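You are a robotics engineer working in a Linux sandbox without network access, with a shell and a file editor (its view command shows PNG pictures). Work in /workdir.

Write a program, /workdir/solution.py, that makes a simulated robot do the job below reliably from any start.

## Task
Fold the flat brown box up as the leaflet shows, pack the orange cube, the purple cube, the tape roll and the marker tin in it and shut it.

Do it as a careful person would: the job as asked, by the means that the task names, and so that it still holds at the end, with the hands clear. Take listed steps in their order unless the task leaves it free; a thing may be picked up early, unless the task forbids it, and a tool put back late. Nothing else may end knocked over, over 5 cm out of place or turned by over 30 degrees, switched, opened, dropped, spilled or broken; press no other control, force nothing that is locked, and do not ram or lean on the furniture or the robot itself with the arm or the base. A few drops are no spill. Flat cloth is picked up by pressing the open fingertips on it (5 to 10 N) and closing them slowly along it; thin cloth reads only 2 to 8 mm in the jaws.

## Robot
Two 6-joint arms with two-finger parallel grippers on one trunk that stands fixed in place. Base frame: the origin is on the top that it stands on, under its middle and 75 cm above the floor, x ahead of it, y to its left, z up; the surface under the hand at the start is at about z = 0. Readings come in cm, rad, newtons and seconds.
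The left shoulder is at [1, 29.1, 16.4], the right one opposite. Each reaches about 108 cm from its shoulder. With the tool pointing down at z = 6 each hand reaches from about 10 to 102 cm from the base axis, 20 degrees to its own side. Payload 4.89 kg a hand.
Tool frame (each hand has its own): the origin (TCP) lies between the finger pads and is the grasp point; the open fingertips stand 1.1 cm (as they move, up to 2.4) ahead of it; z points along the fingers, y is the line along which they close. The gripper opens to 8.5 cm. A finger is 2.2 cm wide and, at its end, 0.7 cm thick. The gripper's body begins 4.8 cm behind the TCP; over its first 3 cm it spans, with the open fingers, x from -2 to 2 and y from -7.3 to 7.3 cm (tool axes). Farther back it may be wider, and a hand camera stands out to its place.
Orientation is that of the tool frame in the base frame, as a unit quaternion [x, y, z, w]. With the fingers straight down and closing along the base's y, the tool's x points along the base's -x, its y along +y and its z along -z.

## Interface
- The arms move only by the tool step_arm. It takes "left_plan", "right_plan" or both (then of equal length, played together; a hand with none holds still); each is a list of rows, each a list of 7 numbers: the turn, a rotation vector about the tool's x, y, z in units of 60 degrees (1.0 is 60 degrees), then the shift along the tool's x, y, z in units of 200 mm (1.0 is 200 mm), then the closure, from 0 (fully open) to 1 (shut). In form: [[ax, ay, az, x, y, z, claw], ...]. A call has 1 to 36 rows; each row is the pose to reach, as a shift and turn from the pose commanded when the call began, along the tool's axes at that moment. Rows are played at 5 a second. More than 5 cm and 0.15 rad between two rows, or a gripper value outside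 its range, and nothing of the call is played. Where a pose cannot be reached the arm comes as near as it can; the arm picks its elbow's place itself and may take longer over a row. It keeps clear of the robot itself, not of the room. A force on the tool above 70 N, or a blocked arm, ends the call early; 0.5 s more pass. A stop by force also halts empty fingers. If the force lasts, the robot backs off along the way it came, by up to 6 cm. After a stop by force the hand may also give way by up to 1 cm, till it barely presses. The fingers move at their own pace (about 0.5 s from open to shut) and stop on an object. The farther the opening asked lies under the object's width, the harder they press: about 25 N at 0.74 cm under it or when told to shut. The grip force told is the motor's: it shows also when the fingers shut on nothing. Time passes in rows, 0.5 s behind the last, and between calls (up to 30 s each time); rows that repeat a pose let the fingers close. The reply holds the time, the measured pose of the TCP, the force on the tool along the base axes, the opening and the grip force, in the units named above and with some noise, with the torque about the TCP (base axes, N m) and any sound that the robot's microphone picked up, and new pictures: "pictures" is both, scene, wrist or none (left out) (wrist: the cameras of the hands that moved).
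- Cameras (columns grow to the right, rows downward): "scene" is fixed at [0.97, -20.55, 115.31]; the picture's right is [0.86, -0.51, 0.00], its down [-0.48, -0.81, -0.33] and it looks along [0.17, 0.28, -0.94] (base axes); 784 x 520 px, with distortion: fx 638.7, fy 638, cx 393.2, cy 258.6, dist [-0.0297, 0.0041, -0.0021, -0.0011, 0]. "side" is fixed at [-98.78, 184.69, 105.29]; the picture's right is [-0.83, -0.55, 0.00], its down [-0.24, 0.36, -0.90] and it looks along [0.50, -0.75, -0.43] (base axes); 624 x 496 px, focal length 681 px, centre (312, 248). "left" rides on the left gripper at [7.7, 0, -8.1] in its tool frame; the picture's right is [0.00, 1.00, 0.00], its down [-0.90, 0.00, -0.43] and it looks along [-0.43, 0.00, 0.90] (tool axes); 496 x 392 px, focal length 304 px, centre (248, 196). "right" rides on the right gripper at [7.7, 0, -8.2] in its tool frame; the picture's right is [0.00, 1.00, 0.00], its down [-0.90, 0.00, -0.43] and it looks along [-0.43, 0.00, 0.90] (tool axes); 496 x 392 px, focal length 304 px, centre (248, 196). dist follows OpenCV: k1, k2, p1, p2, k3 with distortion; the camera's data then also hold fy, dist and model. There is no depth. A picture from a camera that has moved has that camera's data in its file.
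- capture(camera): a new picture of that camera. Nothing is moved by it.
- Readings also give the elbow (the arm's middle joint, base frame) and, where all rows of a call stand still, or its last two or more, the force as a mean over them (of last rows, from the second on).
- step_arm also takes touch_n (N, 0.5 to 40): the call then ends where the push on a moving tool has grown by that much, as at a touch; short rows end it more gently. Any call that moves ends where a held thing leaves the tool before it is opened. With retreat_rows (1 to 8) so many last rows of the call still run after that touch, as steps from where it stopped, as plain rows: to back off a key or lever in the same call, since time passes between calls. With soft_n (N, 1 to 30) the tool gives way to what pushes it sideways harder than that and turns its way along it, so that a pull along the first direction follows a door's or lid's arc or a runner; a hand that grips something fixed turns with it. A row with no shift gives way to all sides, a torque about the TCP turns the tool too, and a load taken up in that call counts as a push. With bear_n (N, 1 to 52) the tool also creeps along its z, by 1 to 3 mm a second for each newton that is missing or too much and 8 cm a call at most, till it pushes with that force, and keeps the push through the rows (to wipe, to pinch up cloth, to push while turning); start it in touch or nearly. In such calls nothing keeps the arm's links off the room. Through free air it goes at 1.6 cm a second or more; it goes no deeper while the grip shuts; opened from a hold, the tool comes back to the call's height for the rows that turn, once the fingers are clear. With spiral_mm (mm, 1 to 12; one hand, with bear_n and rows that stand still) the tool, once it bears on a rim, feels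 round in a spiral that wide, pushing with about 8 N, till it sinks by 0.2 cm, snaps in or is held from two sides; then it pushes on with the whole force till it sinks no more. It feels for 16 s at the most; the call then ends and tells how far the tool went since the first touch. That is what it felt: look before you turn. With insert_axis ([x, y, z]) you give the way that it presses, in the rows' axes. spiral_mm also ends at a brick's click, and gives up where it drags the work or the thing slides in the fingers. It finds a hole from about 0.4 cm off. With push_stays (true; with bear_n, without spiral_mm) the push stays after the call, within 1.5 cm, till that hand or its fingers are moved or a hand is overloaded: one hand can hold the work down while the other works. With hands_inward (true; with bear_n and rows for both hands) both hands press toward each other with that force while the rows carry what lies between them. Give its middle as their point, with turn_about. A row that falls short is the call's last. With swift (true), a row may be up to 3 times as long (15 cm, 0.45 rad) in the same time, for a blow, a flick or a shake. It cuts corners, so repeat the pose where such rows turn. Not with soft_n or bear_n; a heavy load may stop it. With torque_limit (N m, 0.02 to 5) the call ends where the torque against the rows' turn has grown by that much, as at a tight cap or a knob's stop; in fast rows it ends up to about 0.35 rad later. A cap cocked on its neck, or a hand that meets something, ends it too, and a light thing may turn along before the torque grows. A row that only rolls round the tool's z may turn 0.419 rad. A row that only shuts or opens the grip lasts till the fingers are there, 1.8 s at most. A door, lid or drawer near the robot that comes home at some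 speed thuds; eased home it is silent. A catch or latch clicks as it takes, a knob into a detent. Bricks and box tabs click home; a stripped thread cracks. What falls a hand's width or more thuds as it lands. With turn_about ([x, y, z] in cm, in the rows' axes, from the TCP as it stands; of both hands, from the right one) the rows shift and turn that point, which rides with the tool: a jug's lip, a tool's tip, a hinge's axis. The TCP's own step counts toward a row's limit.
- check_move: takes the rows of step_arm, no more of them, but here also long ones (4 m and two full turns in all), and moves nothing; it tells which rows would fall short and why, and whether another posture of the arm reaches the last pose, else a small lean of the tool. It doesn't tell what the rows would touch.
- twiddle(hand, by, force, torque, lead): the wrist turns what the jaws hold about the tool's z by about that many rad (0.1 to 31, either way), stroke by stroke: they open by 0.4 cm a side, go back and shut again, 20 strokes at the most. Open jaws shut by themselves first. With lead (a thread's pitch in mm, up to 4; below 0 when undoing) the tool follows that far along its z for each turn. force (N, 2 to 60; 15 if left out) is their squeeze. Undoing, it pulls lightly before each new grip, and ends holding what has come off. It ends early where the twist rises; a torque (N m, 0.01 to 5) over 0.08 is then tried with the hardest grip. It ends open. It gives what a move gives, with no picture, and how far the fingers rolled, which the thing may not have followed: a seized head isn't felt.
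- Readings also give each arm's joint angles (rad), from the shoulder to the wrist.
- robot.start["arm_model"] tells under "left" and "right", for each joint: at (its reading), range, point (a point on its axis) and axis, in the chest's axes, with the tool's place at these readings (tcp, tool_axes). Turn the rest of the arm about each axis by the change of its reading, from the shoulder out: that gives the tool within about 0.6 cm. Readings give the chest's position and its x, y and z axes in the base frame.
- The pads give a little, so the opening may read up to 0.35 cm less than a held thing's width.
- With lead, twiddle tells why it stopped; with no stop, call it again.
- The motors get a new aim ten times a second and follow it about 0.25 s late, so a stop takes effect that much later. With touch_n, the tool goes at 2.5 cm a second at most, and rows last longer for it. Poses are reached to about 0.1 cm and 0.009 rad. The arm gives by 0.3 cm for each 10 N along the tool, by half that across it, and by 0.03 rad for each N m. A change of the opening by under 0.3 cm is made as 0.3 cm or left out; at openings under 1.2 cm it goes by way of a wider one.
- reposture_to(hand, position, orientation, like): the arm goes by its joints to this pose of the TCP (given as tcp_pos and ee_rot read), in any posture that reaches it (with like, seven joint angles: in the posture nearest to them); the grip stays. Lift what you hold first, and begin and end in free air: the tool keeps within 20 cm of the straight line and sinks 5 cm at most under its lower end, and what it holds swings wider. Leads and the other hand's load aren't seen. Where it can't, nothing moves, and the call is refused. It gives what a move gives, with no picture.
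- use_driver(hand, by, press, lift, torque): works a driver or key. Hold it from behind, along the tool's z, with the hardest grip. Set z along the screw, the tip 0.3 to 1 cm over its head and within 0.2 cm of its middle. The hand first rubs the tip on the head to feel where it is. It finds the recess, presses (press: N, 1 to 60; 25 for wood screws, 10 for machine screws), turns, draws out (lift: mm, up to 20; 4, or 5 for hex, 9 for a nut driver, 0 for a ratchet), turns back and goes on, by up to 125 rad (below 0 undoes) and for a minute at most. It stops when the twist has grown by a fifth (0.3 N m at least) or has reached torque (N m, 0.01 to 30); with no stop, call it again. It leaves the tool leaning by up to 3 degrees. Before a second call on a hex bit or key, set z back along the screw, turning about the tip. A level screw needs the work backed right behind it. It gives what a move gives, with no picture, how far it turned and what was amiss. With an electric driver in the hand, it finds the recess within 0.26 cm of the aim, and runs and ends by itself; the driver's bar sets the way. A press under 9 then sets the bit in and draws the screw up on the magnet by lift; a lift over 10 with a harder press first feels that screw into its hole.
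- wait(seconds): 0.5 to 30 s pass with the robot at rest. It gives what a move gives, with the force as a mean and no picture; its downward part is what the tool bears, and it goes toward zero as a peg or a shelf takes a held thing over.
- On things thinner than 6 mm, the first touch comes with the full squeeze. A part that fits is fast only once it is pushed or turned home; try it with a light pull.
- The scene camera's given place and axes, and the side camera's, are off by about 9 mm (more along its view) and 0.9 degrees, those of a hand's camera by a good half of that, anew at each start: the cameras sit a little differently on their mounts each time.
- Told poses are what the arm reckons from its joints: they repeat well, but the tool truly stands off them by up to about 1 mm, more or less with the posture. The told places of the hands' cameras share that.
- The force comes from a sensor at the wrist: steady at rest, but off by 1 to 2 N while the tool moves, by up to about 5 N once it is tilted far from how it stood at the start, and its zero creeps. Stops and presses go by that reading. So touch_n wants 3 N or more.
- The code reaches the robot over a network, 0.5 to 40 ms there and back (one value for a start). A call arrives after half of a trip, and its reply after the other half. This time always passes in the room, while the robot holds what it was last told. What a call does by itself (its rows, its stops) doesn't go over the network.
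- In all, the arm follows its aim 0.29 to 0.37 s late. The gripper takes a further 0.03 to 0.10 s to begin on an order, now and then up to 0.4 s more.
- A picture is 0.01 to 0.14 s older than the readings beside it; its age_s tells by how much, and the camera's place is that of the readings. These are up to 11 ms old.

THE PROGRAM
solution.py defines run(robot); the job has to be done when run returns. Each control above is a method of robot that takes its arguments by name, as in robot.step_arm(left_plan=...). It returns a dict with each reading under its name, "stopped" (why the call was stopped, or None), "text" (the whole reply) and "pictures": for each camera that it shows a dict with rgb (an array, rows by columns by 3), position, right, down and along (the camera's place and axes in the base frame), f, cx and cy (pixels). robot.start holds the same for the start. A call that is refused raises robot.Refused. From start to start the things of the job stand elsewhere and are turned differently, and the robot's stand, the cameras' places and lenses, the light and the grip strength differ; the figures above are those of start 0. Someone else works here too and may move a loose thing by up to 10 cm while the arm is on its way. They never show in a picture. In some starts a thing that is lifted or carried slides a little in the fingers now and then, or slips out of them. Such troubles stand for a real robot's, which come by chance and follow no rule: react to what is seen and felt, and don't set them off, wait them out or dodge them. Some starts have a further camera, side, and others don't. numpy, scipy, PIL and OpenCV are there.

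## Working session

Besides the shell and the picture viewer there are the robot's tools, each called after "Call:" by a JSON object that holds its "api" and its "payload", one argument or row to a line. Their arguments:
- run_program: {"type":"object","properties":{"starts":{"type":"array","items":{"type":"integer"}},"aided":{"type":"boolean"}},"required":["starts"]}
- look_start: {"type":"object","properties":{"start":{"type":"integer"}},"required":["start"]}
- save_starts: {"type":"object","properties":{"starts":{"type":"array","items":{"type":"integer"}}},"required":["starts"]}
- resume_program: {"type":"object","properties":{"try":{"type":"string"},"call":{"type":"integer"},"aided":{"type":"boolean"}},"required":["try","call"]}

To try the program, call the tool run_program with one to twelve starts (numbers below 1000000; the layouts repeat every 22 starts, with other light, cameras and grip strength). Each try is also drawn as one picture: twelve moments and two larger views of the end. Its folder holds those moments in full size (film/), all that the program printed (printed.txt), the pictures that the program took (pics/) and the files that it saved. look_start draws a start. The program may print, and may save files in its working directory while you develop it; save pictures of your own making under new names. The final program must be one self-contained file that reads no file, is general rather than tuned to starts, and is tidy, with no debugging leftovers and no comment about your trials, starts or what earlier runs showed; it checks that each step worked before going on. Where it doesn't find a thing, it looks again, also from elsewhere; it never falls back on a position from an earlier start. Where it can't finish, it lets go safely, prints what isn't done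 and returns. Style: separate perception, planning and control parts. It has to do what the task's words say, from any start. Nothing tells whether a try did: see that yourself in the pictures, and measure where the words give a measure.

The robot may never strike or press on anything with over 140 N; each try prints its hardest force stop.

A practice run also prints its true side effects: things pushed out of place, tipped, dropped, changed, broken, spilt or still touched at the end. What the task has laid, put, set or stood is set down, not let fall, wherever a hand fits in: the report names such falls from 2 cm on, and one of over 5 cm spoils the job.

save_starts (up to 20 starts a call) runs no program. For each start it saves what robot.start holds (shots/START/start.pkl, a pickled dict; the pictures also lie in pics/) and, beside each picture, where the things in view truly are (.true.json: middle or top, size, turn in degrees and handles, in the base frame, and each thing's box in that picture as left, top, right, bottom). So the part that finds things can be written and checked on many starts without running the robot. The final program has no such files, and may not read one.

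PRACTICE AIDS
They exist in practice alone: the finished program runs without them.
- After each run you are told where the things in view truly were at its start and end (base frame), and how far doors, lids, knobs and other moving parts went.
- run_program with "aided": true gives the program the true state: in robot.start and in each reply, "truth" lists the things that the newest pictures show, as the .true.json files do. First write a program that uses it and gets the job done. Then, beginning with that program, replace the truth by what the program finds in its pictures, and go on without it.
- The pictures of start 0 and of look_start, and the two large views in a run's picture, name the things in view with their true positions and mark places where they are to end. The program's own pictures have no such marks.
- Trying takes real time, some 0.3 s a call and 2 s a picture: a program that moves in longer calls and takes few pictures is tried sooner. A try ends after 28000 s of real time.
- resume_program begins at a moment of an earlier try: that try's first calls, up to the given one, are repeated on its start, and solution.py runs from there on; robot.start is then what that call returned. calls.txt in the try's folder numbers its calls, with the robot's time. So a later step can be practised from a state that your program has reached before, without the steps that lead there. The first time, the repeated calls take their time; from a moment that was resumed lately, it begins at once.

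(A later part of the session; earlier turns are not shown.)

```bash
cd /workdir && ls && wc -l src/*.py dev/dbg.py solution.py && cat dev/mk.sh
```

```text
__pycache__
dev
feas
old
pics
runs
shots
solution.py
src
start0
view
    19 src/00_head.py
   356 src/10_geometry.py
   273 src/20_perception.py
   102 src/30_motion.py
   519 src/40_strokes.py
   145 src/50_control.py
   101 src/55_eyes.py
   488 src/60_folder.py
   120 src/70_job.py
    51 dev/dbg.py
  2174 solution.py
  4348 total
#!/bin/bash
cd /workdir; cat src/*.py > dev/pp.py; cat src/*.py dev/dbg.py ${1:+dev/$1.py} > solution.py; python3 -m py_compile solution.py
```

```bash
cd /workdir && cat src/00_head.py src/10_geometry.py
```

```text
"""Fold the flat box as its leaflet shows, pack the four goods in it and shut it.

Parts: geometry, models, perception, planning, control, and the job's steps.
Lengths are in cm, forces in N, joint angles in rad and all other angles in degrees.
"""
import re
from collections import namedtuple
from contextlib import suppress
from dataclasses import dataclass, field, replace
from functools import lru_cache
from itertools import product

import cv2
import numpy as np
from scipy import ndimage, optimize, sparse
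from scipy.sparse.csgraph import dijkstra
from scipy.spatial.transform import Rotation


# ======================================================================================
# Geometry
# ======================================================================================
X, Y, Z = np.eye(3)
HANDS = ("left", "right")


class Failed(Exception):
    """A step of the job did not work."""


class FellShort(Failed):
    """The robot did not take a hand all the way to a pose."""


def other(hand):
    return HANDS[hand == "left"]


def unit(v):
    v = np.asarray(v, float)
    return v / np.linalg.norm(v, axis=-1, keepdims=True)


def wrap(deg, period=360.0):
    return (deg + period / 2) % period - period / 2


def heading(deg):
    return np.array([np.cos(np.radians(deg)), np.sin(np.radians(deg)), 0.0])


def turn(axis, deg):
    """Rotation matrix about a unit axis."""
    k = np.array([[0, -axis[2], axis[1]], [axis[2], 0, -axis[0]], [-axis[1], axis[0], 0]], float)
    a = np.radians(deg)
    return np.eye(3) + np.sin(a) * k + (1 - np.cos(a)) * k @ k


def pose(p=(0, 0, 0), R=np.eye(3)):
    T = np.eye(4)
    T[:3, :3], T[:3, 3] = R, p
    return T


def planar(x, y, yaw):
    return pose((x, y, 0), turn(Z, yaw))


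def yaw_of(T):
    return np.degrees(np.arctan2(T[1, 0], T[0, 0]))


def hinge(point, axis, deg):
    R = turn(axis, deg)
    return pose(point - R @ point, R)


def apply(T, points):
    return np.asarray(points, float) @ T[:3, :3].T + T[:3, 3]


def apply_all(Ts, points):
    """The points under each of several transforms."""
    return points @ np.swapaxes(Ts[..., :3, :3], -1, -2) + Ts[..., None, :3, 3]


def shifted(T, by):
    T = np.array(T)
    T[..., :3, 3] += by
    return T


def blend(A, B, share):
    """The pose that lies this share of the way from A to B."""
    spin = Rotation.from_matrix(A[:3, :3].T @ B[:3, :3]).as_rotvec()
    return pose(A[:3, 3] + share * (B - A)[:3, 3], A[:3, :3] @ Rotation.from_rotvec(share * spin).as_matrix())


def gap(A, B):
    """Distance (cm) and angle (rad) between two poses."""
    cos = (np.trace(A[:3, :3].T @ B[:3, :3]) - 1) / 2
    return np.linalg.norm((A - B)[:3, 3]), np.arccos(np.clip(cos, -1, 1))


def upright(facing, lean=0.0, toward=0.0):
    """Fingers down, the hand camera on the side `facing`, the wrist leaning to the side `toward`."""
    return turn(heading(toward + 90), lean) @ turn(Z, facing) @ np.diag([1.0, -1.0, -1.0])


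# ======================================================================================
# Models: the arms
# ======================================================================================
MIRROR = {"left": -1.0, "right": 1.0}
SHOULDER = {"left": np.array([6.0, 42.0, 16.4]), "right": np.array([6.0, -42.0, 16.4])}
UPPER_ARM, FOREARM, WRIST_LINK, TOOL_LENGTH = 42.5, 39.2, 10.0, 24.2
SHOULDER_OUT, ELBOW_IN, WRIST_OUT = 13.8, 13.1, 12.7
JOINT_LOW = np.array([-2.9, -1.6, 0.3, -1.1, 0.35, -3.03])
JOINT_HIGH = np.array([2.9, 1.9, 2.76, 4.7, 2.8, 3.03])
FULL_OPENING = 8.5


def opening(claw):
    return FULL_OPENING * (1 - claw)


def claw_for(width):
    return float(np.clip(1 - width / FULL_OPENING, 0, 1))


def tip_ahead(claw):
    """How far the fingertips stand ahead of the TCP."""
    return np.interp(claw, [0, 0.25, 0.5, 0.75, 1], [1.1, 1.7, 2.12, 2.33, 2.36])


def at_tip(point, R, claw=1.0, finger=0):
    """The TCP pose that puts the end of one finger (+1, -1), or the middle of both (0), at a point."""
    offset = [0, finger * (opening(claw) / 2 + 0.35), tip_ahead(claw)]
    return pose(np.asarray(point, float) - R @ offset, R)


def joints_for(hand, poses):
    """Joint angles for TCP poses (elbow up, wrist not flipped); NaN where there are none."""
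    s, side_step = MIRROR[hand], SHOULDER_OUT - ELBOW_IN + WRIST_OUT
    x, t = poses[..., :3, 0], poses[..., :3, 2]
    r = poses[..., :3, 3] - TOOL_LENGTH * t - SHOULDER[hand]
    dot = lambda a, b: (a * b).sum(-1)
    with np.errstate(invalid="ignore"):
        phi = np.arctan2(r[..., 1], r[..., 0]) - s * np.arcsin(side_step / np.hypot(r[..., 0], r[..., 1]))
        phi = (phi + np.pi) % (2 * np.pi) - np.pi
        u = np.stack([np.cos(phi), np.sin(phi), 0 * phi], -1)
        psi = np.arctan2(-dot(t, u), -t[..., 2])
        d = u * np.cos(psi)[..., None] - Z * np.sin(psi)[..., None]
        out, up = dot(r, u) - WRIST_LINK * np.cos(psi), r[..., 2] + WRIST_LINK * np.sin(psi)
        elbow = np.arccos((out ** 2 + up ** 2 - UPPER_ARM ** 2 - FOREARM ** 2) / (2 * UPPER_ARM * FOREARM))
        lift = np.arctan2(out, up) - np.arctan2(FOREARM * np.sin(elbow), UPPER_ARM + FOREARM * np.cos(elbow))
        bend = np.arccos(s * (t[..., 1] * u[..., 0] - t[..., 0] * u[..., 1]))
        roll = s * np.arctan2(dot(np.cross(-d, x), t), dot(-d, x))
    return np.stack([s * phi, lift, elbow, lift + elbow - psi, bend, roll], -1)


def arm_frame(hand, q):
    """The vectors that the arm's links run along: shoulder point, up, the joints' common axis, upper
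    arm, forearm, wrist link, and the tool's x, y and z."""
    s = MIRROR[hand]
    sin, cos = (lambda a: np.sin(a)[..., None]), (lambda a: np.cos(a)[..., None])
    phi, fore, psi = s * q[..., 0], q[..., 1] + q[..., 2], q[..., 1] + q[..., 2] - q[..., 3]
    u, a = X * cos(phi) + Y * sin(phi), s * (Y * cos(phi) - X * sin(phi))
    d = u * cos(psi) - Z * sin(psi)
    t = a * cos(q[..., 4]) - (u * sin(psi) + Z * cos(psi)) * sin(q[..., 4])
    x = -d * cos(q[..., 5]) - s * np.cross(t, d) * sin(q[..., 5])
    return np.stack([SHOULDER[hand] + 0 * u, Z + 0 * u, a, u * sin(q[..., 1]) + Z * cos(q[..., 1]),
                     u * sin(fore) + Z * cos(fore), d, x, np.cross(t, x), t], -2)


TCP_MIX = np.array([1, 0, SHOULDER_OUT - ELBOW_IN + WRIST_OUT, UPPER_ARM, FOREARM, WRIST_LINK, 0, 0, TOOL_LENGTH])


def tcp_for(hand, q):
    frame = arm_frame(hand, q)
    T = np.zeros(q.shape[:-1] + (4, 4))
    T[..., :3, :3], T[..., :3, 3], T[..., 3, 3] = np.swapaxes(frame[..., 6:, :], -1, -2), TCP_MIX @ frame, 1
    return T


@lru_cache(None)
def ball_model(claw):
    """The arm as balls: their middles as mixes of arm_frame's vectors, their radii and their parts."""
    inner, wrist = SHOULDER_OUT - ELBOW_IN, TCP_MIX[2]
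    balls = [("base", 7.0, 1, z, 0, 0, 0, 0, 0, 0, 0) for z in (-11, -5, 1)]
    balls += [("shoulder", 6.0, 1, 0, a, 0, 0, 0, 0, 0, 0) for a in (7, 11.5, 15.8)]
    balls += [("upper", 5.0, 1, 0, SHOULDER_OUT, h, 0, 0, 0, 0, 0) for h in np.linspace(6, 38, 8)]
    balls += [("elbow", 5.7, 1, 0, a, UPPER_ARM, 0, 0, 0, 0, 0) for a in (2.5, 8.5, 14.5)]
    balls += [("fore", 4.0, 1, 0, inner, UPPER_ARM, h, 0, 0, 0, 0) for h in np.linspace(5, 35, 8)]
    balls += [("wrist", 4.1, 1, 0, inner + a, UPPER_ARM, FOREARM, 0, 0, 0, 0) for a in (-2, 2, 6, 10)]
    balls += [("wrist", 4.1, 1, 0, wrist, UPPER_ARM, FOREARM, d, 0, 0, 0) for d in (-1, 3, 7, 11)]
    balls += [("wrist", 4.1, 1, 0, wrist, UPPER_ARM, FOREARM, WRIST_LINK, 0, 0, t) for t in (-2, 4)]
    half, tip, knuckle = opening(claw) / 2, tip_ahead(claw), 6.0 - claw
    hand = [("hand", 3.9, 0, 0, z) for z in (-16.5, -13.3, -10.3)]
    hand += [("hand", 1.9, 8.2, 0, -9.2), ("hand", 1.0, 5.5, 0, -10.5), ("hand", 1.9, -3.7, 0, -9.2),
             ("hand", 2.0, 0, 0, -6.6)]
    for s in (1, -1):
        hand += [("hand", 1.8, 0, s * knuckle, -6.6), ("hand", 2.0, 0, s * 2.8, -6.6),
                 ("hand", 1.6, 0, s * (half + 1.8 + knuckle) / 2, (tip - 11.8) / 2),
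                 ("link", 1.6, 0, s * (half + 1.6), tip - 5.2),
                 ("pad", 1.1, 0, s * (half + 0.5), tip - 2.9), ("pad", 1.0, 0, s * (half + 0.4), tip - 1.0)]
    balls += [(part, r, *TCP_MIX[:6], x, y, TOOL_LENGTH + z) for part, r, x, y, z in hand]
    return np.array([b[2:] for b in balls], float), np.array([b[1] for b in balls]), np.array([b[0] for b in balls])


RADII, PARTS = ball_model(0.0)[1:]
HEAVY = np.isin(PARTS, ("base", "shoulder", "upper"))
GRIPPER = np.isin(PARTS, ("hand", "link", "pad"))
GUARD = RADII + 2.0 * HEAVY + 0.5 * np.isin(PARTS, ("upper", "wrist"))  # the robot keeps this far from its own heavy links


def balls_of(hand, q, claw):
    return ball_model(round(float(claw), 2))[0] @ arm_frame(hand, q)


def gripper_balls(poses, claw):
    return apply_all(poses, ball_model(round(float(claw), 2))[0][GRIPPER, 6:] - TOOL_LENGTH * Z)


def ball_gaps(A, ra, B, rb):
    """The least gap between two sets of balls; leading axes broadcast."""
    A, B = A.astype(np.float32), B.astype(np.float32)
    gaps = A @ np.swapaxes(-2 * B, -1, -2)
    gaps += (A * A).sum(-1)[..., :, None]
    gaps += (B * B).sum(-1)[..., None, :] + 0.01
    np.sqrt(gaps, out=gaps)
    gaps -= (ra[:, None] + rb).astype(np.float32)
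    return gaps.min((-1, -2))


POST = [((-0.5, 0, 0), (-0.5, 0, 1), 5.4), ((-9, 0, 9), (2.5, 0, 9), 3.0), ((0, 0, 10), (-24, 0, 100), 2.6)]
FEET = {hand: SHOULDER[hand] + np.outer([-11, -5, 1], Z) for hand in HANDS}
TABLE_REAR = -5.0  # the table reaches at least as far back as the post's foot


def footprints(foot_radius):
    """The post's foot, its bracket and the arms' feet, as rods."""
    return [POST[0], ((-9, 0, 0.5), (2.5, 0, 0.5), 3.0)] + [(foot[0] - 9 * Z, foot[2], foot_radius) for foot in FEET.values()]


def rod_distance(points, rods):
    """Distance to the nearest of some round rods (two ends and a radius each)."""
    distances = []
    for a, b, radius in rods:
        offset, axis = points - np.array(a), np.subtract(b, a)
        offset = offset - np.clip(offset @ axis / (axis @ axis), 0, 1)[..., None] * axis
        distances.append(np.sqrt(np.einsum("...i,...i", offset, offset)) - radius)
    return np.min(distances, axis=0)


# ======================================================================================
# Models: the box, in its own frame (x to its right, y toward the lid, z up from the table)
# ======================================================================================
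CARD = 0.3


def mirrored(half):
    return list(half) + [(-x, y) for x, y in reversed(half)]


def box_panels():
    """Each panel's parent, a point on its crease, the crease's axis and its outline when flat."""
    panels = {
        "floor": (None, (0, 0), X, mirrored([(9.4, -9.9), (9.4, 9.9)])),
        "front": ("floor", (0, -9.9), -X, mirrored([(9.4, -14.9), (9.4, -9.9)])),
        "rim": ("front", (0, -14.9), -X, mirrored([(9.05, -15.55), (9.05, -14.9)])),
        "inner": ("rim", (0, -15.55), -X, mirrored([(8.8, -20.35), (9.05, -15.55)])),
        "back": ("floor", (0, 9.9), X, mirrored([(9.25, 9.9), (9.25, 15.0)])),
        "lid": ("back", (0, 15.0), X, mirrored([(8.85, 15.0), (8.85, 33.7)])),
        "flap": ("lid", (0, 33.7), X, mirrored([(8.4, 33.7), (7.35, 37.75)])),
    }
    for s, name in ((1, "right"), (-1, "left")):
        flip = lambda points, sy=1: [(s * x, sy * y) for x, y in points]
        ear = [(9.65, 9.55), (14.25, 9.55), (14.25, 13.6), (13.3, 15.4), (9.65, 15.4)]
        wing = [(8.85, 15.3), (10.05, 15.8), (11.05, 16.8), (12.05, 18.3), (12.9, 20.0), (12.9, 31.1), (8.85, 32.8)]
        panels[name + " side"] = ("floor", (9.4 * s, 0), -s * Y, flip([(9.4, -9.7), (14.4, -9.7), (14.4, 9.7), (9.4, 9.7)]))
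        panels[name + " front ear"] = (name + " side", (0, -9.55), -X, flip(ear, -1))
        panels[name + " back ear"] = (name + " side", (0, 9.55), X, flip(ear))
        panels[name + " wing"] = ("lid", (8.85 * s, 0), -s * Y, flip(wing))
    return {name: Panel(parent, np.array([*point, CARD / 2]), axis, np.array(outline))
            for name, (parent, point, axis, outline) in panels.items()}


Panel = namedtuple("Panel", "parent point axis outline")
PANELS = box_panels()
SIDES, EARS, WINGS = ([name for name in PANELS if name.endswith(kind)] for kind in ("side", "ear", "wing"))


def panel_frame(name, angles):
    """The transform from the flat blank to where this panel is with the creases at these angles."""
    panel = PANELS[name]
    if panel.parent is None:
        return np.eye(4)
    return panel_frame(panel.parent, angles) @ hinge(panel.point, panel.axis, angles.get(name, 0.0))


def raised_blocks(angles):
    """The panels that are off the table, as blocks: (pose of the middle, half sizes)."""
    blocks = {}
    for name, panel in PANELS.items():
        low, high, frame = panel.outline.min(0), panel.outline.max(0), panel_frame(name, angles)
        if not np.allclose(frame, np.eye(4), atol=0.1):
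            blocks[name] = frame @ pose([*(low + high) / 2, CARD / 2]), np.array([*(high - low) / 2, CARD / 2])
    return blocks


def edge_points(outline, spacing, z):
    """Points along a closed outline."""
    corners = np.column_stack([outline, np.full(len(outline), z)])
    return np.concatenate([np.linspace(a, b, int(np.linalg.norm(b - a) / spacing) + 1, endpoint=False)
                           for a, b in zip(corners, np.roll(corners, -1, 0))])


def box_points(angles):
    return np.concatenate([apply(panel_frame(name, angles), edge_points(panel.outline, 1.2, CARD / 2))
                           for name, panel in PANELS.items()])


def block_distance(points, block):
    T, half = block
    over = np.abs((points - T[..., None, :3, 3]) @ T[..., :3, :3]) - half
    outside = np.maximum(over, 0)
    return np.sqrt(np.einsum("...i,...i", outside, outside)) + np.minimum(over.max(-1), 0)


def blocks_distance(points, blocks):
    distance = np.full(points.shape[:-1], 99.0)
    for block in blocks:
        distance = np.minimum(distance, block_distance(points, block))
    return distance


# The leaflet's stand, in its own frame: x from the middle of its foot away from the reader.
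LEAFLET_WIDTH, LEAFLET_DEPTH, LEAFLET_HEIGHT = 42.0, 19.3, 26.5
LEAFLET_UP, LEAFLET_FACE = turn(Y, 30) @ Z, turn(Y, 30) @ -X
LEAFLET_SOLID = np.concatenate([edge_points(np.array([(x0, -22.5), (x0, 22.5), (x1, 22.5), (x1, -22.5)]), 4.0, z)
                                for z, x0, x1 in ((0, -1.0, 20.3), (27.5, 14.5, 20.3))])
TRAY_SIZE, TRAY_RIM = np.array([21.0, 24.0]), 1.3
GOODS_LEVEL = 0.35  # the height of the tray's floor and of the box's

# A good's frame has its origin under its middle. `period` is the turn after which it looks the same.
Good = namedtuple("Good", "width height radius period")
GOODS = {"orange cube": Good(3.4, 3.4, 2.3, 90), "purple cube": Good(3.4, 3.4, 2.3, 90),
         "tape roll": Good(5.0, 1.9, 2.6, 30), "marker tin": Good(4.9, 2.9, 2.5, 30)}


def leaflet_distance(points, leaflet):
    local = (points - leaflet[:3, 3]) @ leaflet[:3, :3]
    section = np.maximum.reduce([local @ LEAFLET_FACE, -local[..., 0], local[..., 0] - LEAFLET_DEPTH,
                                 local[..., 2] - LEAFLET_HEIGHT])
    beside = np.abs(local[..., 1]) - LEAFLET_WIDTH / 2
    return np.hypot(np.maximum(section, 0), np.maximum(beside, 0)) + np.minimum(np.maximum(section, beside), 0)




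def tray_distance(points, tray):
    """Distance to the tray's rim."""
    local = np.abs((points - tray[:3, 3]) @ tray[:3, :3])
    aside = np.abs((local[..., :2] - TRAY_SIZE / 2 + 0.3).max(-1)) - 0.3
    return np.hypot(np.maximum(aside, 0), np.maximum(local[..., 2] - TRAY_RIM, 0))


def goods_distance(points, goods):
    """Distance to the nearest of some goods, given as their poses by name."""
    distance = np.full(points.shape[:-1], 99.0)
    for name, T in goods.items():
        offset = points - T[:3, 3]
        aside, above = np.hypot(offset[..., 0], offset[..., 1]) - GOODS[name].radius, offset[..., 2] - GOODS[name].height
        distance = np.minimum(distance, np.where(above > 0, np.hypot(np.maximum(aside, 0), above), aside))
    return distance
```

Call:
{"api": "run_program", "payload": {
  "starts": [0,11,13,6],
  "aided": true
}}

```text
start 0: the program ran to its end; ended at 516 s after 206 calls; force stops 0; side effects: none; picture: runs/080_start0/film.png
truly, at the start (base frame, cm): flat brown box middle [12.2, 22.0, 0.2], turned 17.0 degrees; orange cube middle [32.2, -18.1, 2.1], turned -85.0 degrees; flat brown box inside top [12.2, 22.1, 0.3], turned 17.0 degrees; purple cube middle [32.0, -27.5, 2.1], turned -97.0 degrees; tape roll middle [21.8, -17.8, 1.4], turned -92.0 degrees; marker tin middle [21.5, -27.2, 1.9], turned -92.0 degrees; test lamp switch middle [46.7, -41.1, 3.0], turned to 7.0 degrees (shut -7.0, open 7.0); violet test lamp middle [48.6, -38.6, 4.2], turned 142.0 degrees; tracker power switch middle [49.5, -55.0, 5.1], turned to -7.0 degrees (shut -7.0, open 7.0); flat box leaflet middle [50.2, 22.2, 13.3], turned -89.0 degrees; log key middle [49.5, -60.0, 4.8], slid to -0.0 (shut 0.0, open 0.5); calibration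 key middle [49.5, -65.0, 4.8], slid to -0.0 (shut 0.0, open 0.5); mailer box lid middle [79.0, 5.3, 7.5], turned to -0.0 degrees (shut 0.0, open 125.0); blue marker box middle [71.5, -47.0, 3.4], turned -102.0 degrees; goods tray middle [26.6, -22.6, 0.7], turned -92.0 degrees; large mailer box middle [82.2, 5.2, 4.1], turned -91.0 degrees
truly, at the end (base frame, cm): flat brown box middle [18.1, 18.0, 0.2], turned 20.0 degrees; flat brown box inside top [18.0, 18.2, 0.3], turned 20.0 degrees; purple cube middle [32.0, -27.5, 2.1], turned -97.0 degrees; tape roll middle [21.8, -17.8, 1.4], turned -92.0 degrees; marker tin middle [21.5, -27.2, 1.9], turned -92.0 degrees; flat brown box left front ear middle [14.9, 6.5, 3.1], turned to 86.1 degrees (shut 90.0, open 0.0); flat brown box front wall middle [22.3, 6.3, 0.2], turned to 0.0 degrees (shut 90.0, open 0.0); flat brown box wall top middle [23.2, 3.6, 0.2], turned to -0.0 degrees (shut 90.0, open 0.0); flat brown box inner wall middle [24.2, 1.0, 0.2], turned to -0.0 degrees (shut 90.0, open 0.0); flat brown box right front ear middle [28.0, 11.2, 3.2], turned to 86.2 degrees (shut 90.0, open 0.0); flat brown box left side middle [8.8, 14.7, 2.6], turned to 80.8 degrees (shut 90.0, open 0.0); flat brown box right side middle [27.4, 21.4, 2.6], turned to 78.5 degrees (shut 90.0, open 0.0); flat brown box left back ear middle [4.1, 26.1, 2.5], turned to -12.3 degrees (shut 90.0, open 0.0); flat brown box back wall middle [13.9, 29.7, 0.2], turned to 0.1 degrees (shut 90.0, open 0.0); flat brown box right back ear middle [23.5, 33.1, 2.5], turned to -6.4 degrees (shut 90.0, open 0.0); goods tray middle [26.6, -22.6, 0.7], turned -92.0 degrees
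truly, parts that move: test lamp switch turns from -7 (shut) to 7 (open) degrees: 7 at the start, 7 to 7 on the way, 7 at the end; tracker power switch turns from -7 (shut) to 7 (open) degrees: -7 at the start, -7 to -7 on the way, -7 at the end; log key slides from 0 (shut) to 5 (open) mm: -0 at the start, -0 to -0 on the way, -0 at the end; calibration key slides from 0 (shut) to 5 (open) mm: -0 at the start, -0 to -0 on the way, -0 at the end; mailer box lid turns from 0 (shut) to 125 (open) degrees: -0 at the start, -0 to -0 on the way, -0 at the end; flat brown box right side turns from 90 (shut) to 0 (open) degrees: 0 at the start, 0 to 143.2 on the way, 78.5 at the end; flat brown box right front ear turns from 90 (shut) to 0 (open) degrees: -0 at the start, -19.6 to 145.3 on the way, 86.2 at the end; flat brown box right back ear turns from 90 (shut) to 0 (open) degrees: 0 at the start, -19.5 to 0.1 on the way, -6.4 at the end
.  5.  0.4] [-0.1  0.1 -1. ] [-5.5  2.2 38.6]
   ear push 0.9
   peak [-6.  -6.8  2. ] F [ 0.3 -0.4 -0.2] w 0.0 call 138
   KEY 142 taken 
   fit 0.86 0.97 98.5 {}
     = find_box True call 142 log 32 ([18.1, 18.0], 20)
      T find_box LFE=82.5 Lside=81.7 err=(0.1, -0.0, 0, 0)
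plan right front ear right 2.5 1.9 off 0 z [ 0.  0. -1.] t 362
   KEY 145 taken 
   KEY 146 taken 
   confirm 0.79 0.97 47.0 0.06 0.1
      T confirm_box err=(0.1, -0.1, 0, 0)
   press [-1.2  7.6 39. ] [-3.1  1.2 37. ] [0.   0.02 0.01]
   pin [-5.   5.   0.6] [ 0.3  0.3 -0.9] [-3.1  1.2 37. ]
   ear push 0.5
   peak [ 6.  -6.8  2. ] F [-0.8 -0.1  0.2] w 0.0 call 153
   KEY 157 taken 
   fit 0.85 0.96 105.5 {}
     = find_box True call 157 log 35 ([18.1, 18.0], 20)
      T find_box RFE=85.9 err=(-0.0, -0.0, 0, 0)
plan right front ear right 2.5 1.9 off 0 z [ 0.  0. -1.] t 399
   KEY 160 taken 
   KEY 161 taken 
   confirm 0.79 0.97 47.0 0.05 0.2
      T confirm_box err=(0.0, -0.1, 0, 0)
   press [-0.6  7.6 39.3] [-0.3  4.4 37.7] [0.   0.01 0.  ]
   pin [-5.   5.   0.6] [ 0.3  0.3 -0.9] [-0.3  4.4 37.7]
   ear push 0.5
   peak [ 6.  -6.8  2.1] F [-0.5  0.1  0.5] w 0.0 call 168
   KEY 172 taken 
   fit 0.86 0.96 103.0 {}
     = find_box True call 172 log 38 ([18.1, 17.9], 20)
      T find_box Rside=78.6 err=(-0.0, -0.1, 0, 0)
plan right front ear right 2.2 1.9 off 0 z [ 0.  0. -1.] t 431
   KEY 177 taken 
   KEY 178 taken 
   confirm 0.92 0.97 86.5 0.12 0.3
      T confirm_box err=(0.1, -0.2, 0, 0)
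   press [-2.9  9.1 39.6] [-1.9  1.8 39.9] [-0.01  0.03  0.  ]
   pin [-5.  -0.   0.5] [ 0.2 -0.  -1. ] [-1.9  1.8 39.9]
   ear push 1.2
   peak [ 6.  -6.8  2. ] F [-0.2 -0.3 -0.5] w 0.0 call 185
   KEY 189 taken 
   fit 0.92 0.96 129.5 {}
     = find_box True call 189 log 41 ([18.2, 18.1], 20)
      T find_box err=(0.1, 0.1, 0, 0)
plan left front ear right 2.2 1.9 off 0 z [ 0.  0. -1.] t 475
   KEY 193 taken 
   KEY 194 taken 
   confirm 0.88 0.97 73.0 0.11 0.3
      T confirm_box err=(0.0, 0.1, 0, 0)
   press [-10.9   2.6  41.2] [-5.4  2.3 42.3] [-0.01  0.    0.  ]
   pin [5.  5.  0.4] [-0.1  0.1 -1. ] [-5.4  2.3 42.3]
   ear push 1.7
   peak [-6.1 -6.7  2. ] F [ 0.5 -0.7  0.3] w 0.0 call 201
   KEY 205 taken 
   fit 0.86 0.97 101.5 {}
     = find_box True call 205 log 44 ([18.1, 18.0], 20)
      T find_box LFE=86.1 err=(0.1, 0.0, 0, 0)
Stopped, because left front ear: it does not stay folded. Not done: fold the box's walls; fold its lid; pack the goods; shut the box
real 519.2578139305115

start 11: the program ran to its end; ended at 498 s after 218 calls; force stops 0; side effects: none; picture: runs/080_start11/film.png
truly, at the start (base frame, cm): flat brown box middle [9.6, -22.1, 0.2], turned 10.0 degrees; orange cube middle [13.2, -61.8, 2.1], turned -40.0 degrees; flat brown box inside top [9.6, -22.0, 0.3], turned 10.0 degrees; purple cube middle [19.5, -68.7, 2.1], turned -52.0 degrees; tape roll middle [5.4, -68.9, 1.4], turned -47.0 degrees; marker tin middle [11.8, -75.8, 1.9], turned -47.0 degrees; flat box leaflet middle [49.2, -23.0, 13.3], turned -90.0 degrees; small white box middle [48.1, 10.1, 3.4], turned -90.0 degrees; mailer box lid middle [74.0, -39.7, 7.5], turned to -0.0 degrees (shut 0.0, open 125.0); violet test lamp middle [43.6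, -83.6, 4.2], turned 142.0 degrees; flat brown box right back ear middle [19.1, -7.8, 0.2], turned to 0.0 degrees (shut 90.0, open 0.0); large mailer box middle [77.2, -39.8, 4.1], turned -91.0 degrees; flat brown box right side middle [21.3, -20.0, 0.2], turned to 0.0 degrees (shut 90.0, open 0.0); test lamp switch middle [41.7, -86.1, 3.0], turned to 7.0 degrees (shut -7.0, open 7.0); flat brown box right lid wing middle [15.9, 4.1, 0.2], turned to 0.0 degrees (shut 90.0, open 0.0); flat brown box right front ear middle [23.5, -32.3, 0.2], turned to -0.0 degrees (shut 90.0, open 0.0)
truly, at the end (base frame, cm): flat brown box middle [19.7, -16.1, 0.2], turned -15.0 degrees; orange cube middle [13.2, -61.8, 2.1], turned -40.0 degrees; flat brown box inside top [19.8, -16.0, 0.3], turned -15.0 degrees; purple cube middle [19.5, -68.7, 2.1], turned -52.0 degrees; tape roll middle [5.4, -68.9, 1.4], turned -47.0 degrees; marker tin middle [11.8, -75.8, 1.9], turned -47.0 degrees; flat brown box left side middle [10.4, -13.7, 2.7], turned to 84.3 degrees (shut 90.0, open 0.0); flat brown box left back ear middle [13.1, -1.6, 2.6], turned to -9.0 degrees (shut 90.0, open 0.0); flat brown box left front ear middle [6.8, -25.6, 2.6], turned to -9.0 degrees (shut 90.0, open 0.0); flat brown box right back ear middle [29.2, -8.7, 3.2], turned to 90.1 degrees (shut 90.0, open 0.0); flat brown box right side middle [29.4, -18.7, 2.6], turned to 76.3 degrees (shut 90.0, open 0.0); flat brown box front wall middle [16.6, -28.2, 0.2], turned to 0.1 degrees (shut 90.0, open 0.0); flat brown box back wall middle [22.9, -4.1, 0.2], turned to 0.0 degrees (shut 90.0, open 0.0); flat brown box wall top middle [15.8, -30.9, 0.2], turned to -0.0 degrees (shut 90.0, open 0.0); flat brown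 box right front ear middle [26.6, -30.8, 2.5], turned to -7.1 degrees (shut 90.0, open 0.0); flat brown box inner wall middle [15.1, -33.6, 0.2], turned to -0.0 degrees (shut 90.0, open 0.0)
truly, parts that move: mailer box lid turns from 0 (shut) to 125 (open) degrees: -0 at the start, -0 to -0 on the way, -0 at the end; flat brown box right back ear turns from 90 (shut) to 0 (open) degrees: 0 at the start, -20.7 to 152 on the way, 90.1 at the end; flat brown box right side turns from 90 (shut) to 0 (open) degrees: 0 at the start, 0 to 143.7 on the way, 76.3 at the end; test lamp switch turns from -7 (shut) to 7 (open) degrees: 7 at the start, 7 to 7 on the way, 7 at the end; flat brown box right lid wing turns from 90 (shut) to 0 (open) degrees: 0 at the start, 0 to 0 on the way, 0 at the end; flat brown box right front ear turns from 90 (shut) to 0 (open) degrees: -0 at the start, -20.8 to -0 on the way, -7.1 at the end; table scale tare button slides from 0 (shut) to 2 (open) mm: -0 at the start, -0 to -0 on the way, -0 at the end; flat brown box back wall turns from 90 (shut) to 0 (open) degrees: -0 at the start, -0 to 0.3 on the way, 0 at the end
  -3.1 39. ] [ 0.   -0.02  0.  ]
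   pin [-5.  -4.9  0.4] [ 0.1 -0.1 -1. ] [-3.  -3.1 39. ]
   ear push 0.5
   peak [6.4 6.4 2. ] F [-0.4  0.9  0.8] w 0.0 call 153
   KEY 157 taken 
   fit 0.99 0.95 157.5 {}
     = find_box True call 157 log 39 ([19.9, -16.1], -15)
      T find_box err=(0.1, -0.0, 0, 0)
plan right back ear left 3.0 2.7 off 0 z [ 0.  0. -1.] t 370
   KEY 160 taken 
   KEY 161 taken 
   confirm 0.98 0.98 81.0 0.07 0.2
      T confirm_box err=(0.2, -0.0, 0, 0)
   press [-3.7 -9.4 39.2] [-2.3 -3.7 39.8] [ 0.   -0.02  0.  ]
   pin [-5.   0.   0.5] [ 0.2 -0.  -1. ] [-2.3 -3.7 39.8]
   ear push 0.9
   peak [6.3 6.5 2. ] F [-0.6  0.3  1.1] w 0.0 call 168
   KEY 172 taken 
   fit 0.93 0.97 151.5 {}
     = find_box True call 172 log 42 ([19.8, -16.2], -15)
      T find_box err=(0.1, -0.0, 0, 0)
plan right back ear left 3.0 2.7 off 0 z [ 0.  0. -1.] t 402
   KEY 175 taken 
   KEY 176 taken 
   confirm 0.97 0.98 85.5 0.11 0.2
      T confirm_box err=(0.1, 0.0, 0, 0)
   press [-4.4 -8.6 39.5] [-2.5 -3.5 40.3] [ 0.   -0.02  0.  ]
   pin [-5.   0.1  0.5] [ 0.2 -0.  -1. ] [-2.5 -3.5 40.3]
   ear push 0.7
   peak [6.3 6.4 2. ] F [-0.5  0.6  1.1] w 0.0 call 183
   KEY 187 taken 
   fit 0.93 0.97 150.5 {}
     = find_box True call 187 log 45 ([19.8, -16.2], -15)
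      T find_box Rside=76.8 err=(0.0, -0.0, 0, 0)
plan right back ear left 3.0 2.7 off 0 z [ 0.  0. -1.] t 433
   KEY 190 taken 
   KEY 191 taken 
   confirm 0.95 0.98 84.0 0.11 0.3
      T confirm_box err=(0.1, -0.0, 0, 0)
   press [-3.7 -8.9 39. ] [-2.3 -3.7 40.9] [-0.01 -0.02  0.  ]
   pin [-5.  -0.   0.5] [ 0.2 -0.  -1. ] [-2.3 -3.7 40.9]
   ear push 1.2
   peak [6.3 6.4 2. ] F [-0.7  0.6  0.8] w 0.0 call 198
   KEY 202 taken 
   fit 0.93 0.97 148.0 {}
     = find_box True call 202 log 48 ([19.8, -16.2], -15)
      T find_box err=(0.1, -0.0, 0, 0)
plan right back ear left 3.0 2.7 off 0 z [ 0.  0. -1.] t 465
   KEY 205 taken 
   KEY 206 taken 
   confirm 0.96 0.98 83.5 0.13 0.3
      T confirm_box err=(0.2, 0.0, 0, 0)
   press [-3.4 -9.  39. ] [-2.3 -3.  40.2] [-0.01 -0.01  0.  ]
   pin [-5.   0.1  0.5] [ 0.2 -0.  -1. ] [-2.3 -3.  40.2]
   ear push 1.0
   peak [6.3 6.4 2.1] F [-1.   0.7  0.8] w 0.0 call 213
   KEY 217 taken 
   fit 0.93 0.98 148.5 {}
     = find_box True call 217 log 51 ([19.8, -16.3], -15)
      T find_box err=(0.1, -0.1, 0, 0)
Stopped, because right back ear: it does not stay folded. Not done: fold the box's walls; fold its lid; pack the goods; shut the box
real 515.113520860672

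start 13: the program ran to its end; ended at 558 s after 226 calls; force stops 1, the hardest at 70 N; side effects: none; picture: runs/080_start13/film.png
truly, at the start (base frame, cm): flat brown box middle [11.4, 20.6, 0.2], turned 10.0 degrees; orange cube middle [13.1, -25.5, 2.1], turned 102.0 degrees; flat brown box inside top [11.4, 20.8, 0.3], turned 10.0 degrees; purple cube middle [12.3, -16.1, 2.1], turned 90.0 degrees; tape roll middle [23.6, -24.6, 1.4], turned 95.0 degrees; marker tin middle [22.8, -15.2, 1.9], turned 95.0 degrees; flat box leaflet middle [46.7, 19.4, 13.3], turned -86.0 degrees; violet test lamp middle [43.6, -43.6, 4.2], turned 142.0 degrees; test lamp switch middle [41.7, -46.1, 3.0], turned to 7.0 degrees (shut -7.0, open 7.0); blue marker box middle [66.5, -52.0, 3.4], turned -102.0 degrees; flat brown box right front ear middle [25.3, 10.4, 0.2], turned to -0.0 degrees (shut 90.0, open 0.0); tracker power switch middle [44.5, -60.0, 5.1], turned to -7.0 degrees (shut -7.0, open 7.0); flat brown box right side middle [23.1, 22.7, 0.2], turned to 0.0 degrees (shut 90.0, open 0.0); mailer box lid middle [74.0, 0.3, 7.5], turned to -0.0 degrees (shut 0.0, open 125.0); log key middle [44.5, -65.0, 4.8], slid to -0.0 (shut 0.0, open 0.5); large mailer box middle [77.2, 0.2, 4.1], turned -91.0 degrees
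truly, at the end (base frame, cm): flat brown box middle [22.0, 15.0, 0.2], turned 10.0 degrees; orange cube middle [13.1, -25.5, 2.1], turned 102.0 degrees; flat brown box inside top [22.0, 15.1, 0.3], turned 10.0 degrees; purple cube middle [12.3, -16.1, 2.1], turned 90.0 degrees; tape roll middle [23.6, -24.6, 1.4], turned 95.0 degrees; marker tin middle [22.8, -15.2, 1.9], turned 95.0 degrees; flat brown box left front ear middle [16.9, 4.0, 3.1], turned to 84.1 degrees (shut 90.0, open 0.0); flat brown box front wall middle [24.2, 2.7, 0.2], turned to 0.0 degrees (shut 90.0, open 0.0); flat brown box wall top middle [24.7, -0.1, 0.2], turned to -0.0 degrees (shut 90.0, open 0.0); flat brown box inner wall middle [25.2, -2.8, 0.2], turned to 1.1 degrees (shut 90.0, open 0.0); flat brown box left side middle [12.3, 13.3, 2.6], turned to 79.9 degrees (shut 90.0, open 0.0); flat brown box right front ear middle [30.4, 6.5, 2.9], turned to 85.2 degrees (shut 90.0, open 0.0); flat brown box right side middle [31.5, 16.7, 2.7], turned to 84.3 degrees (shut 90.0, open 0.0); goods tray middle [18.2, -20.3, 0.7], turned 95.0 degrees; flat brown box left back ear middle [9.9, 25.4, 2.6], turned to -4.5 degrees (shut 90.0, open 0.0); flat brown box right back ear middle [27.0, 25.8, 2.9], turned to 86.3 degrees (shut 90.0, open 0.0)
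truly, parts that move: test lamp switch turns from -7 (shut) to 7 (open) degrees: 7 at the start, 7 to 7 on the way, 7 at the end; flat brown box right front ear turns from 90 (shut) to 0 (open) degrees: -0 at the start, -20.6 to 145.7 on the way, 85.2 at the end; tracker power switch turns from -7 (shut) to 7 (open) degrees: -7 at the start, -7 to -7 on the way, -7 at the end; flat brown box right side turns from 90 (shut) to 0 (open) degrees: 0 at the start, 0 to 143.6 on the way, 84.3 at the end; mailer box lid turns from 0 (shut) to 125 (open) degrees: -0 at the start, -0 to -0 on the way, -0 at the end; log key slides from 0 (shut) to 5 (open) mm: -0 at the start, -0 to -0 on the way, -0 at the end; calibration key slides from 0 (shut) to 5 (open) mm: -0 at the start, -0 to -0 on the way, -0 at the end; flat brown box right back ear turns from 90 (shut) to 0 (open) degrees: 0 at the start, -20.6 to 146.6 on the way, 86.3 at the end
 hardest at 70 N
   ear push 2.3
   peak [6.  6.8 2. ] F [-1.1  1.5  0.3] w 0.0 call 196
   KEY 197 stops so far 1, the hardest at 70 N
   KEY 198 stops so far 1, the hardest at 70 N
   KEY 199 stops so far 1, the hardest at 70 N
   KEY 200 taken 
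   fit 1.0 0.98 102.0 {}
     = find_box True call 200 log 43 ([21.0, 13.7], 0)
      T find_box err=(0.1, -0.1, 0, 0)
  move to [22. 15.] 10.0 for left front ear 2.8
   KEY 201 stops so far 1, the hardest at 70 N
   KEY 202 stops so far 1, the hardest at 70 N
   KEY 203 taken 
   confirm 1.0 0.99 38.0 0.28 0.3
      T confirm_box err=(-0.1, -0.1, 0, 0)
   KEY 204 stops so far 1, the hardest at 70 N
   KEY 205 stops so far 1, the hardest at 70 N
   KEY 206 stops so far 1, the hardest at 70 N
   KEY 207 stops so far 1, the hardest at 70 N
   KEY 208 stops so far 1, the hardest at 70 N
   KEY 209 stops so far 1, the hardest at 70 N
   KEY 210 taken 
   fit 0.98 0.99 132.5 {}
     = find_box True call 210 log 45 ([21.8, 15.3], 10)
      T find_box Rside=84.3 err=(-0.2, 0.3, 0, 0)
plan left front ear right 2.8 2.8 off 0 z [ 0.  0. -1.] t 518
   KEY 211 stops so far 1, the hardest at 70 N
   KEY 212 stops so far 1, the hardest at 70 N
   KEY 213 taken 
   KEY 214 taken 
   confirm 0.99 0.99 82.5 0.13 0.3
      T confirm_box err=(-0.2, 0.2, 1, 0)
   KEY 215 stops so far 1, the hardest at 70 N
   KEY 216 stops so far 1, the hardest at 70 N
   KEY 217 stops so far 1, the hardest at 70 N
   KEY 218 stops so far 1, the hardest at 70 N
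   press [-8.2  2.1 38.4] [-4.6  1.6 40.5] [-0.01  0.   -0.01]
   pin [5.  4.9 0.2] [ 0.  0. -1.] [-4.6  1.6 40.5]
   KEY 219 stops so far 1, the hardest at 70 N
   KEY 220 stops so far 1, the hardest at 70 N
   KEY 221 stops so far 1, the hardest at 70 N
   ear push 1.3
   peak [-6.  -6.7  2. ] F [ 0.6 -0.8  0.1] w 0.0 call 221
   KEY 222 stops so far 1, the hardest at 70 N
   KEY 223 stops so far 1, the hardest at 70 N
   KEY 224 stops so far 1, the hardest at 70 N
   KEY 225 taken 
   fit 0.98 0.98 146.5 {}
     = find_box True call 225 log 48 ([21.9, 15.0], 10)
      T find_box LFE=84.1 Lside=79.9 err=(-0.1, 0.0, 0, 0)
   KEY 226 stops so far 1, the hardest at 70 N
Stopped, because left front ear: the right hand's move ended early (stopped in row 30 (left hand): the force on the tool passed its limit at 70 N (the readings are from after the stop); the commanded pose is now the measured one). Not done: fold the box's walls; fold its lid; pack the goods; shut the box
real 564.4118704795837

start 6: the program ran to its end; ended at 483 s after 206 calls; force stops 0; side effects: none; picture: runs/080_start6/film.png
truly, at the start (base frame, cm): flat brown box middle [15.5, 23.1, 0.2], turned 14.0 degrees; orange cube middle [20.5, -7.6, 2.1], turned -13.0 degrees; flat brown box inside top [15.4, 23.2, 0.3], turned 14.0 degrees; purple cube middle [29.3, -10.9, 2.1], turned -25.0 degrees; tape roll middle [16.9, -17.5, 1.4], turned -20.0 degrees; marker tin middle [25.7, -20.7, 1.9], turned -20.0 degrees; flat box leaflet middle [56.1, 19.0, 13.3], turned -90.0 degrees; mailer box lid middle [79.0, 5.3, 7.5], turned to -0.0 degrees (shut 0.0, open 125.0); violet test lamp middle [48.6, -38.6, 4.2], turned 142.0 degrees; test lamp switch middle [46.7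, -41.1, 3.0], turned to 7.0 degrees (shut -7.0, open 7.0); blue marker box middle [71.5, -47.0, 3.4], turned -102.0 degrees; tracker power switch middle [49.5, -55.0, 5.1], turned to -7.0 degrees (shut -7.0, open 7.0); large mailer box middle [82.2, 5.2, 4.1], turned -91.0 degrees; log key middle [49.5, -60.0, 4.8], slid to -0.0 (shut 0.0, open 0.5); small white box middle [53.1, 55.1, 3.4], turned -90.0 degrees; calibration key middle [49.5, -65.0, 4.8], slid to -0.0 (shut 0.0, open 0.5)
truly, at the end (base frame, cm): flat brown box middle [23.0, 23.0, 0.2], turned 44.0 degrees; orange cube middle [20.5, -7.6, 2.1], turned -13.0 degrees; flat brown box inside top [22.9, 23.1, 0.3], turned 44.0 degrees; purple cube middle [29.3, -10.9, 2.1], turned -25.0 degrees; tape roll middle [16.9, -17.5, 1.4], turned -20.0 degrees; marker tin middle [25.7, -20.7, 1.9], turned -20.0 degrees; flat brown box left front ear middle [24.8, 11.1, 3.2], turned to 86.3 degrees (shut 90.0, open 0.0); flat brown box front wall middle [31.7, 14.1, 0.2], turned to 0.1 degrees (shut 90.0, open 0.0); flat brown box wall top middle [33.7, 12.1, 0.2], turned to -0.0 degrees (shut 90.0, open 0.0); flat brown box inner wall middle [35.7, 10.1, 0.2], turned to -0.0 degrees (shut 90.0, open 0.0); flat brown box left side middle [15.9, 16.1, 2.6], turned to 78.1 degrees (shut 90.0, open 0.0); flat brown box right front ear middle [38.8, 20.9, 2.6], turned to -3.1 degrees (shut 90.0, open 0.0); flat brown box right side middle [30.0, 29.8, 2.7], turned to 82.7 degrees (shut 90.0, open 0.0); flat brown box left back ear middle [7.1, 24.7, 2.5], turned to -6.5 degrees (shut 90.0, open 0.0); goods tray middle [23.0, -14.4, 0.7], turned -20.0 degrees; flat brown box back wall middle [14.4, 31.9, 0.2],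 turned to 0.0 degrees (shut 90.0, open 0.0)
truly, parts that move: mailer box lid turns from 0 (shut) to 125 (open) degrees: -0 at the start, -0 to -0 on the way, -0 at the end; test lamp switch turns from -7 (shut) to 7 (open) degrees: 7 at the start, 7 to 7 on the way, 7 at the end; tracker power switch turns from -7 (shut) to 7 (open) degrees: -7 at the start, -7 to -7 on the way, -7 at the end; log key slides from 0 (shut) to 5 (open) mm: -0 at the start, -0 to -0 on the way, -0 at the end; calibration key slides from 0 (shut) to 5 (open) mm: -0 at the start, -0 to -0 on the way, -0 at the end; record key slides from 0 (shut) to 5 (open) mm: -0 at the start, -0 to -0 on the way, -0 at the end; flat brown box right side turns from 90 (shut) to 0 (open) degrees: 0 at the start, 0 to 141.9 on the way, 82.7 at the end; flat brown box right front ear turns from 90 (shut) to 0 (open) degrees: -0 at the start, -16 to -0 on the way, -3.1 at the end
.  ]
   pin [ 5.  -0.   0.5] [-0.2  0.  -1. ] [-7.   0.5 40.8]
   ear push 1.2
   peak [-6.1 -6.7  2. ] F [ 1.2 -0.5  0. ] w 0.0 call 141
   KEY 145 taken 
   fit 0.95 0.98 105.5 {}
     = find_box True call 145 log 33 ([23.2, 23.1], 45)
      T find_box Lside=79.7 err=(0.1, 0.0, 1, 0)
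plan left front ear right 3.0 2.7 off 0 z [ 0.  0. -1.] t 357
   KEY 148 taken 
   KEY 149 taken 
   confirm 0.9 0.95 77.5 0.12 0.0
      T confirm_box err=(0.0, 0.1, 1, 0)
   press [-10.4  -0.7  39.3] [-6.5  0.7 40.8] [-0.01  0.    0.  ]
   pin [5.  0.  0.4] [-0.2  0.  -1. ] [-6.5  0.7 40.8]
   ear push 0.9
   peak [-6.1 -6.7  2. ] F [ 0.6 -0.1 -0.1] w 0.0 call 156
   KEY 160 taken 
   fit 0.94 0.98 108.0 {}
     = find_box True call 160 log 36 ([23.2, 23.1], 45)
      T find_box LFE=86.3 err=(0.2, 0.1, 1, 0)
plan left front ear right 3.0 2.7 off 0 z [ 0.  0. -1.] t 388
   KEY 163 taken 
   KEY 164 taken 
   confirm 0.94 0.95 77.0 0.09 0.0
      T confirm_box err=(0.1, 0.1, 1, 0)
   press [-9.8  0.1 41.2] [-4.4  1.5 39.4] [-0.02 -0.01  0.  ]
   pin [ 5.  -0.   0.4] [-0.2  0.  -1. ] [-4.4  1.5 39.4]
   ear push 1.1
   peak [-6.1 -6.7  2. ] F [ 0.8 -0.1 -0.2] w 0.0 call 171
   KEY 175 taken 
   fit 0.92 0.98 105.0 {}
     = find_box True call 175 log 39 ([23.2, 23.1], 45)
      T find_box err=(0.2, -0.0, 1, 0)
plan left front ear right 3.0 2.7 off 0 z [ 0.  0. -1.] t 419
   KEY 178 taken 
   KEY 179 taken 
   confirm 0.89 0.95 77.0 0.09 0.0
      T confirm_box err=(0.1, 0.0, 1, 0)
   press [-10.7  -0.6  39.5] [-6.7  0.4 40.9] [-0.01 -0.01 -0.01]
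   pin [5.  0.  0.4] [-0.2  0.  -1. ] [-6.7  0.4 40.9]
   ear push 1.2
   peak [-6.1 -6.8  2. ] F [ 1.  -0.4 -0.5] w 0.0 call 186
   KEY 190 taken 
   fit 0.93 0.98 104.5 {}
     = find_box True call 190 log 42 ([23.2, 23.1], 45)
      T find_box err=(0.1, 0.1, 1, 0)
plan left front ear right 3.0 2.7 off 0 z [ 0.  0. -1.] t 451
   KEY 193 taken 
   KEY 194 taken 
   confirm 0.88 0.95 75.0 0.11 0.0
      T confirm_box err=(0.0, 0.1, 0, 0)
   press [-10.4  -0.6  39.4] [-5.7  0.5 37.5] [-0.01  0.    0.  ]
   pin [ 5.  -0.   0.4] [-0.2  0.  -1. ] [-5.7  0.5 37.5]
   ear push 1.2
   peak [-6.1 -6.7  2. ] F [ 0.9 -0.1 -0.7] w 0.0 call 201
   KEY 205 taken 
   fit 0.94 0.98 105.0 {}
     = find_box True call 205 log 45 ([23.2, 23.1], 45)
      T find_box Lside=78.1 err=(0.2, -0.0, 1, 0)
Stopped, because left front ear: it does not stay folded. Not done: fold the box's walls; fold its lid; pack the goods; shut the box
real 495.41021275520325
```

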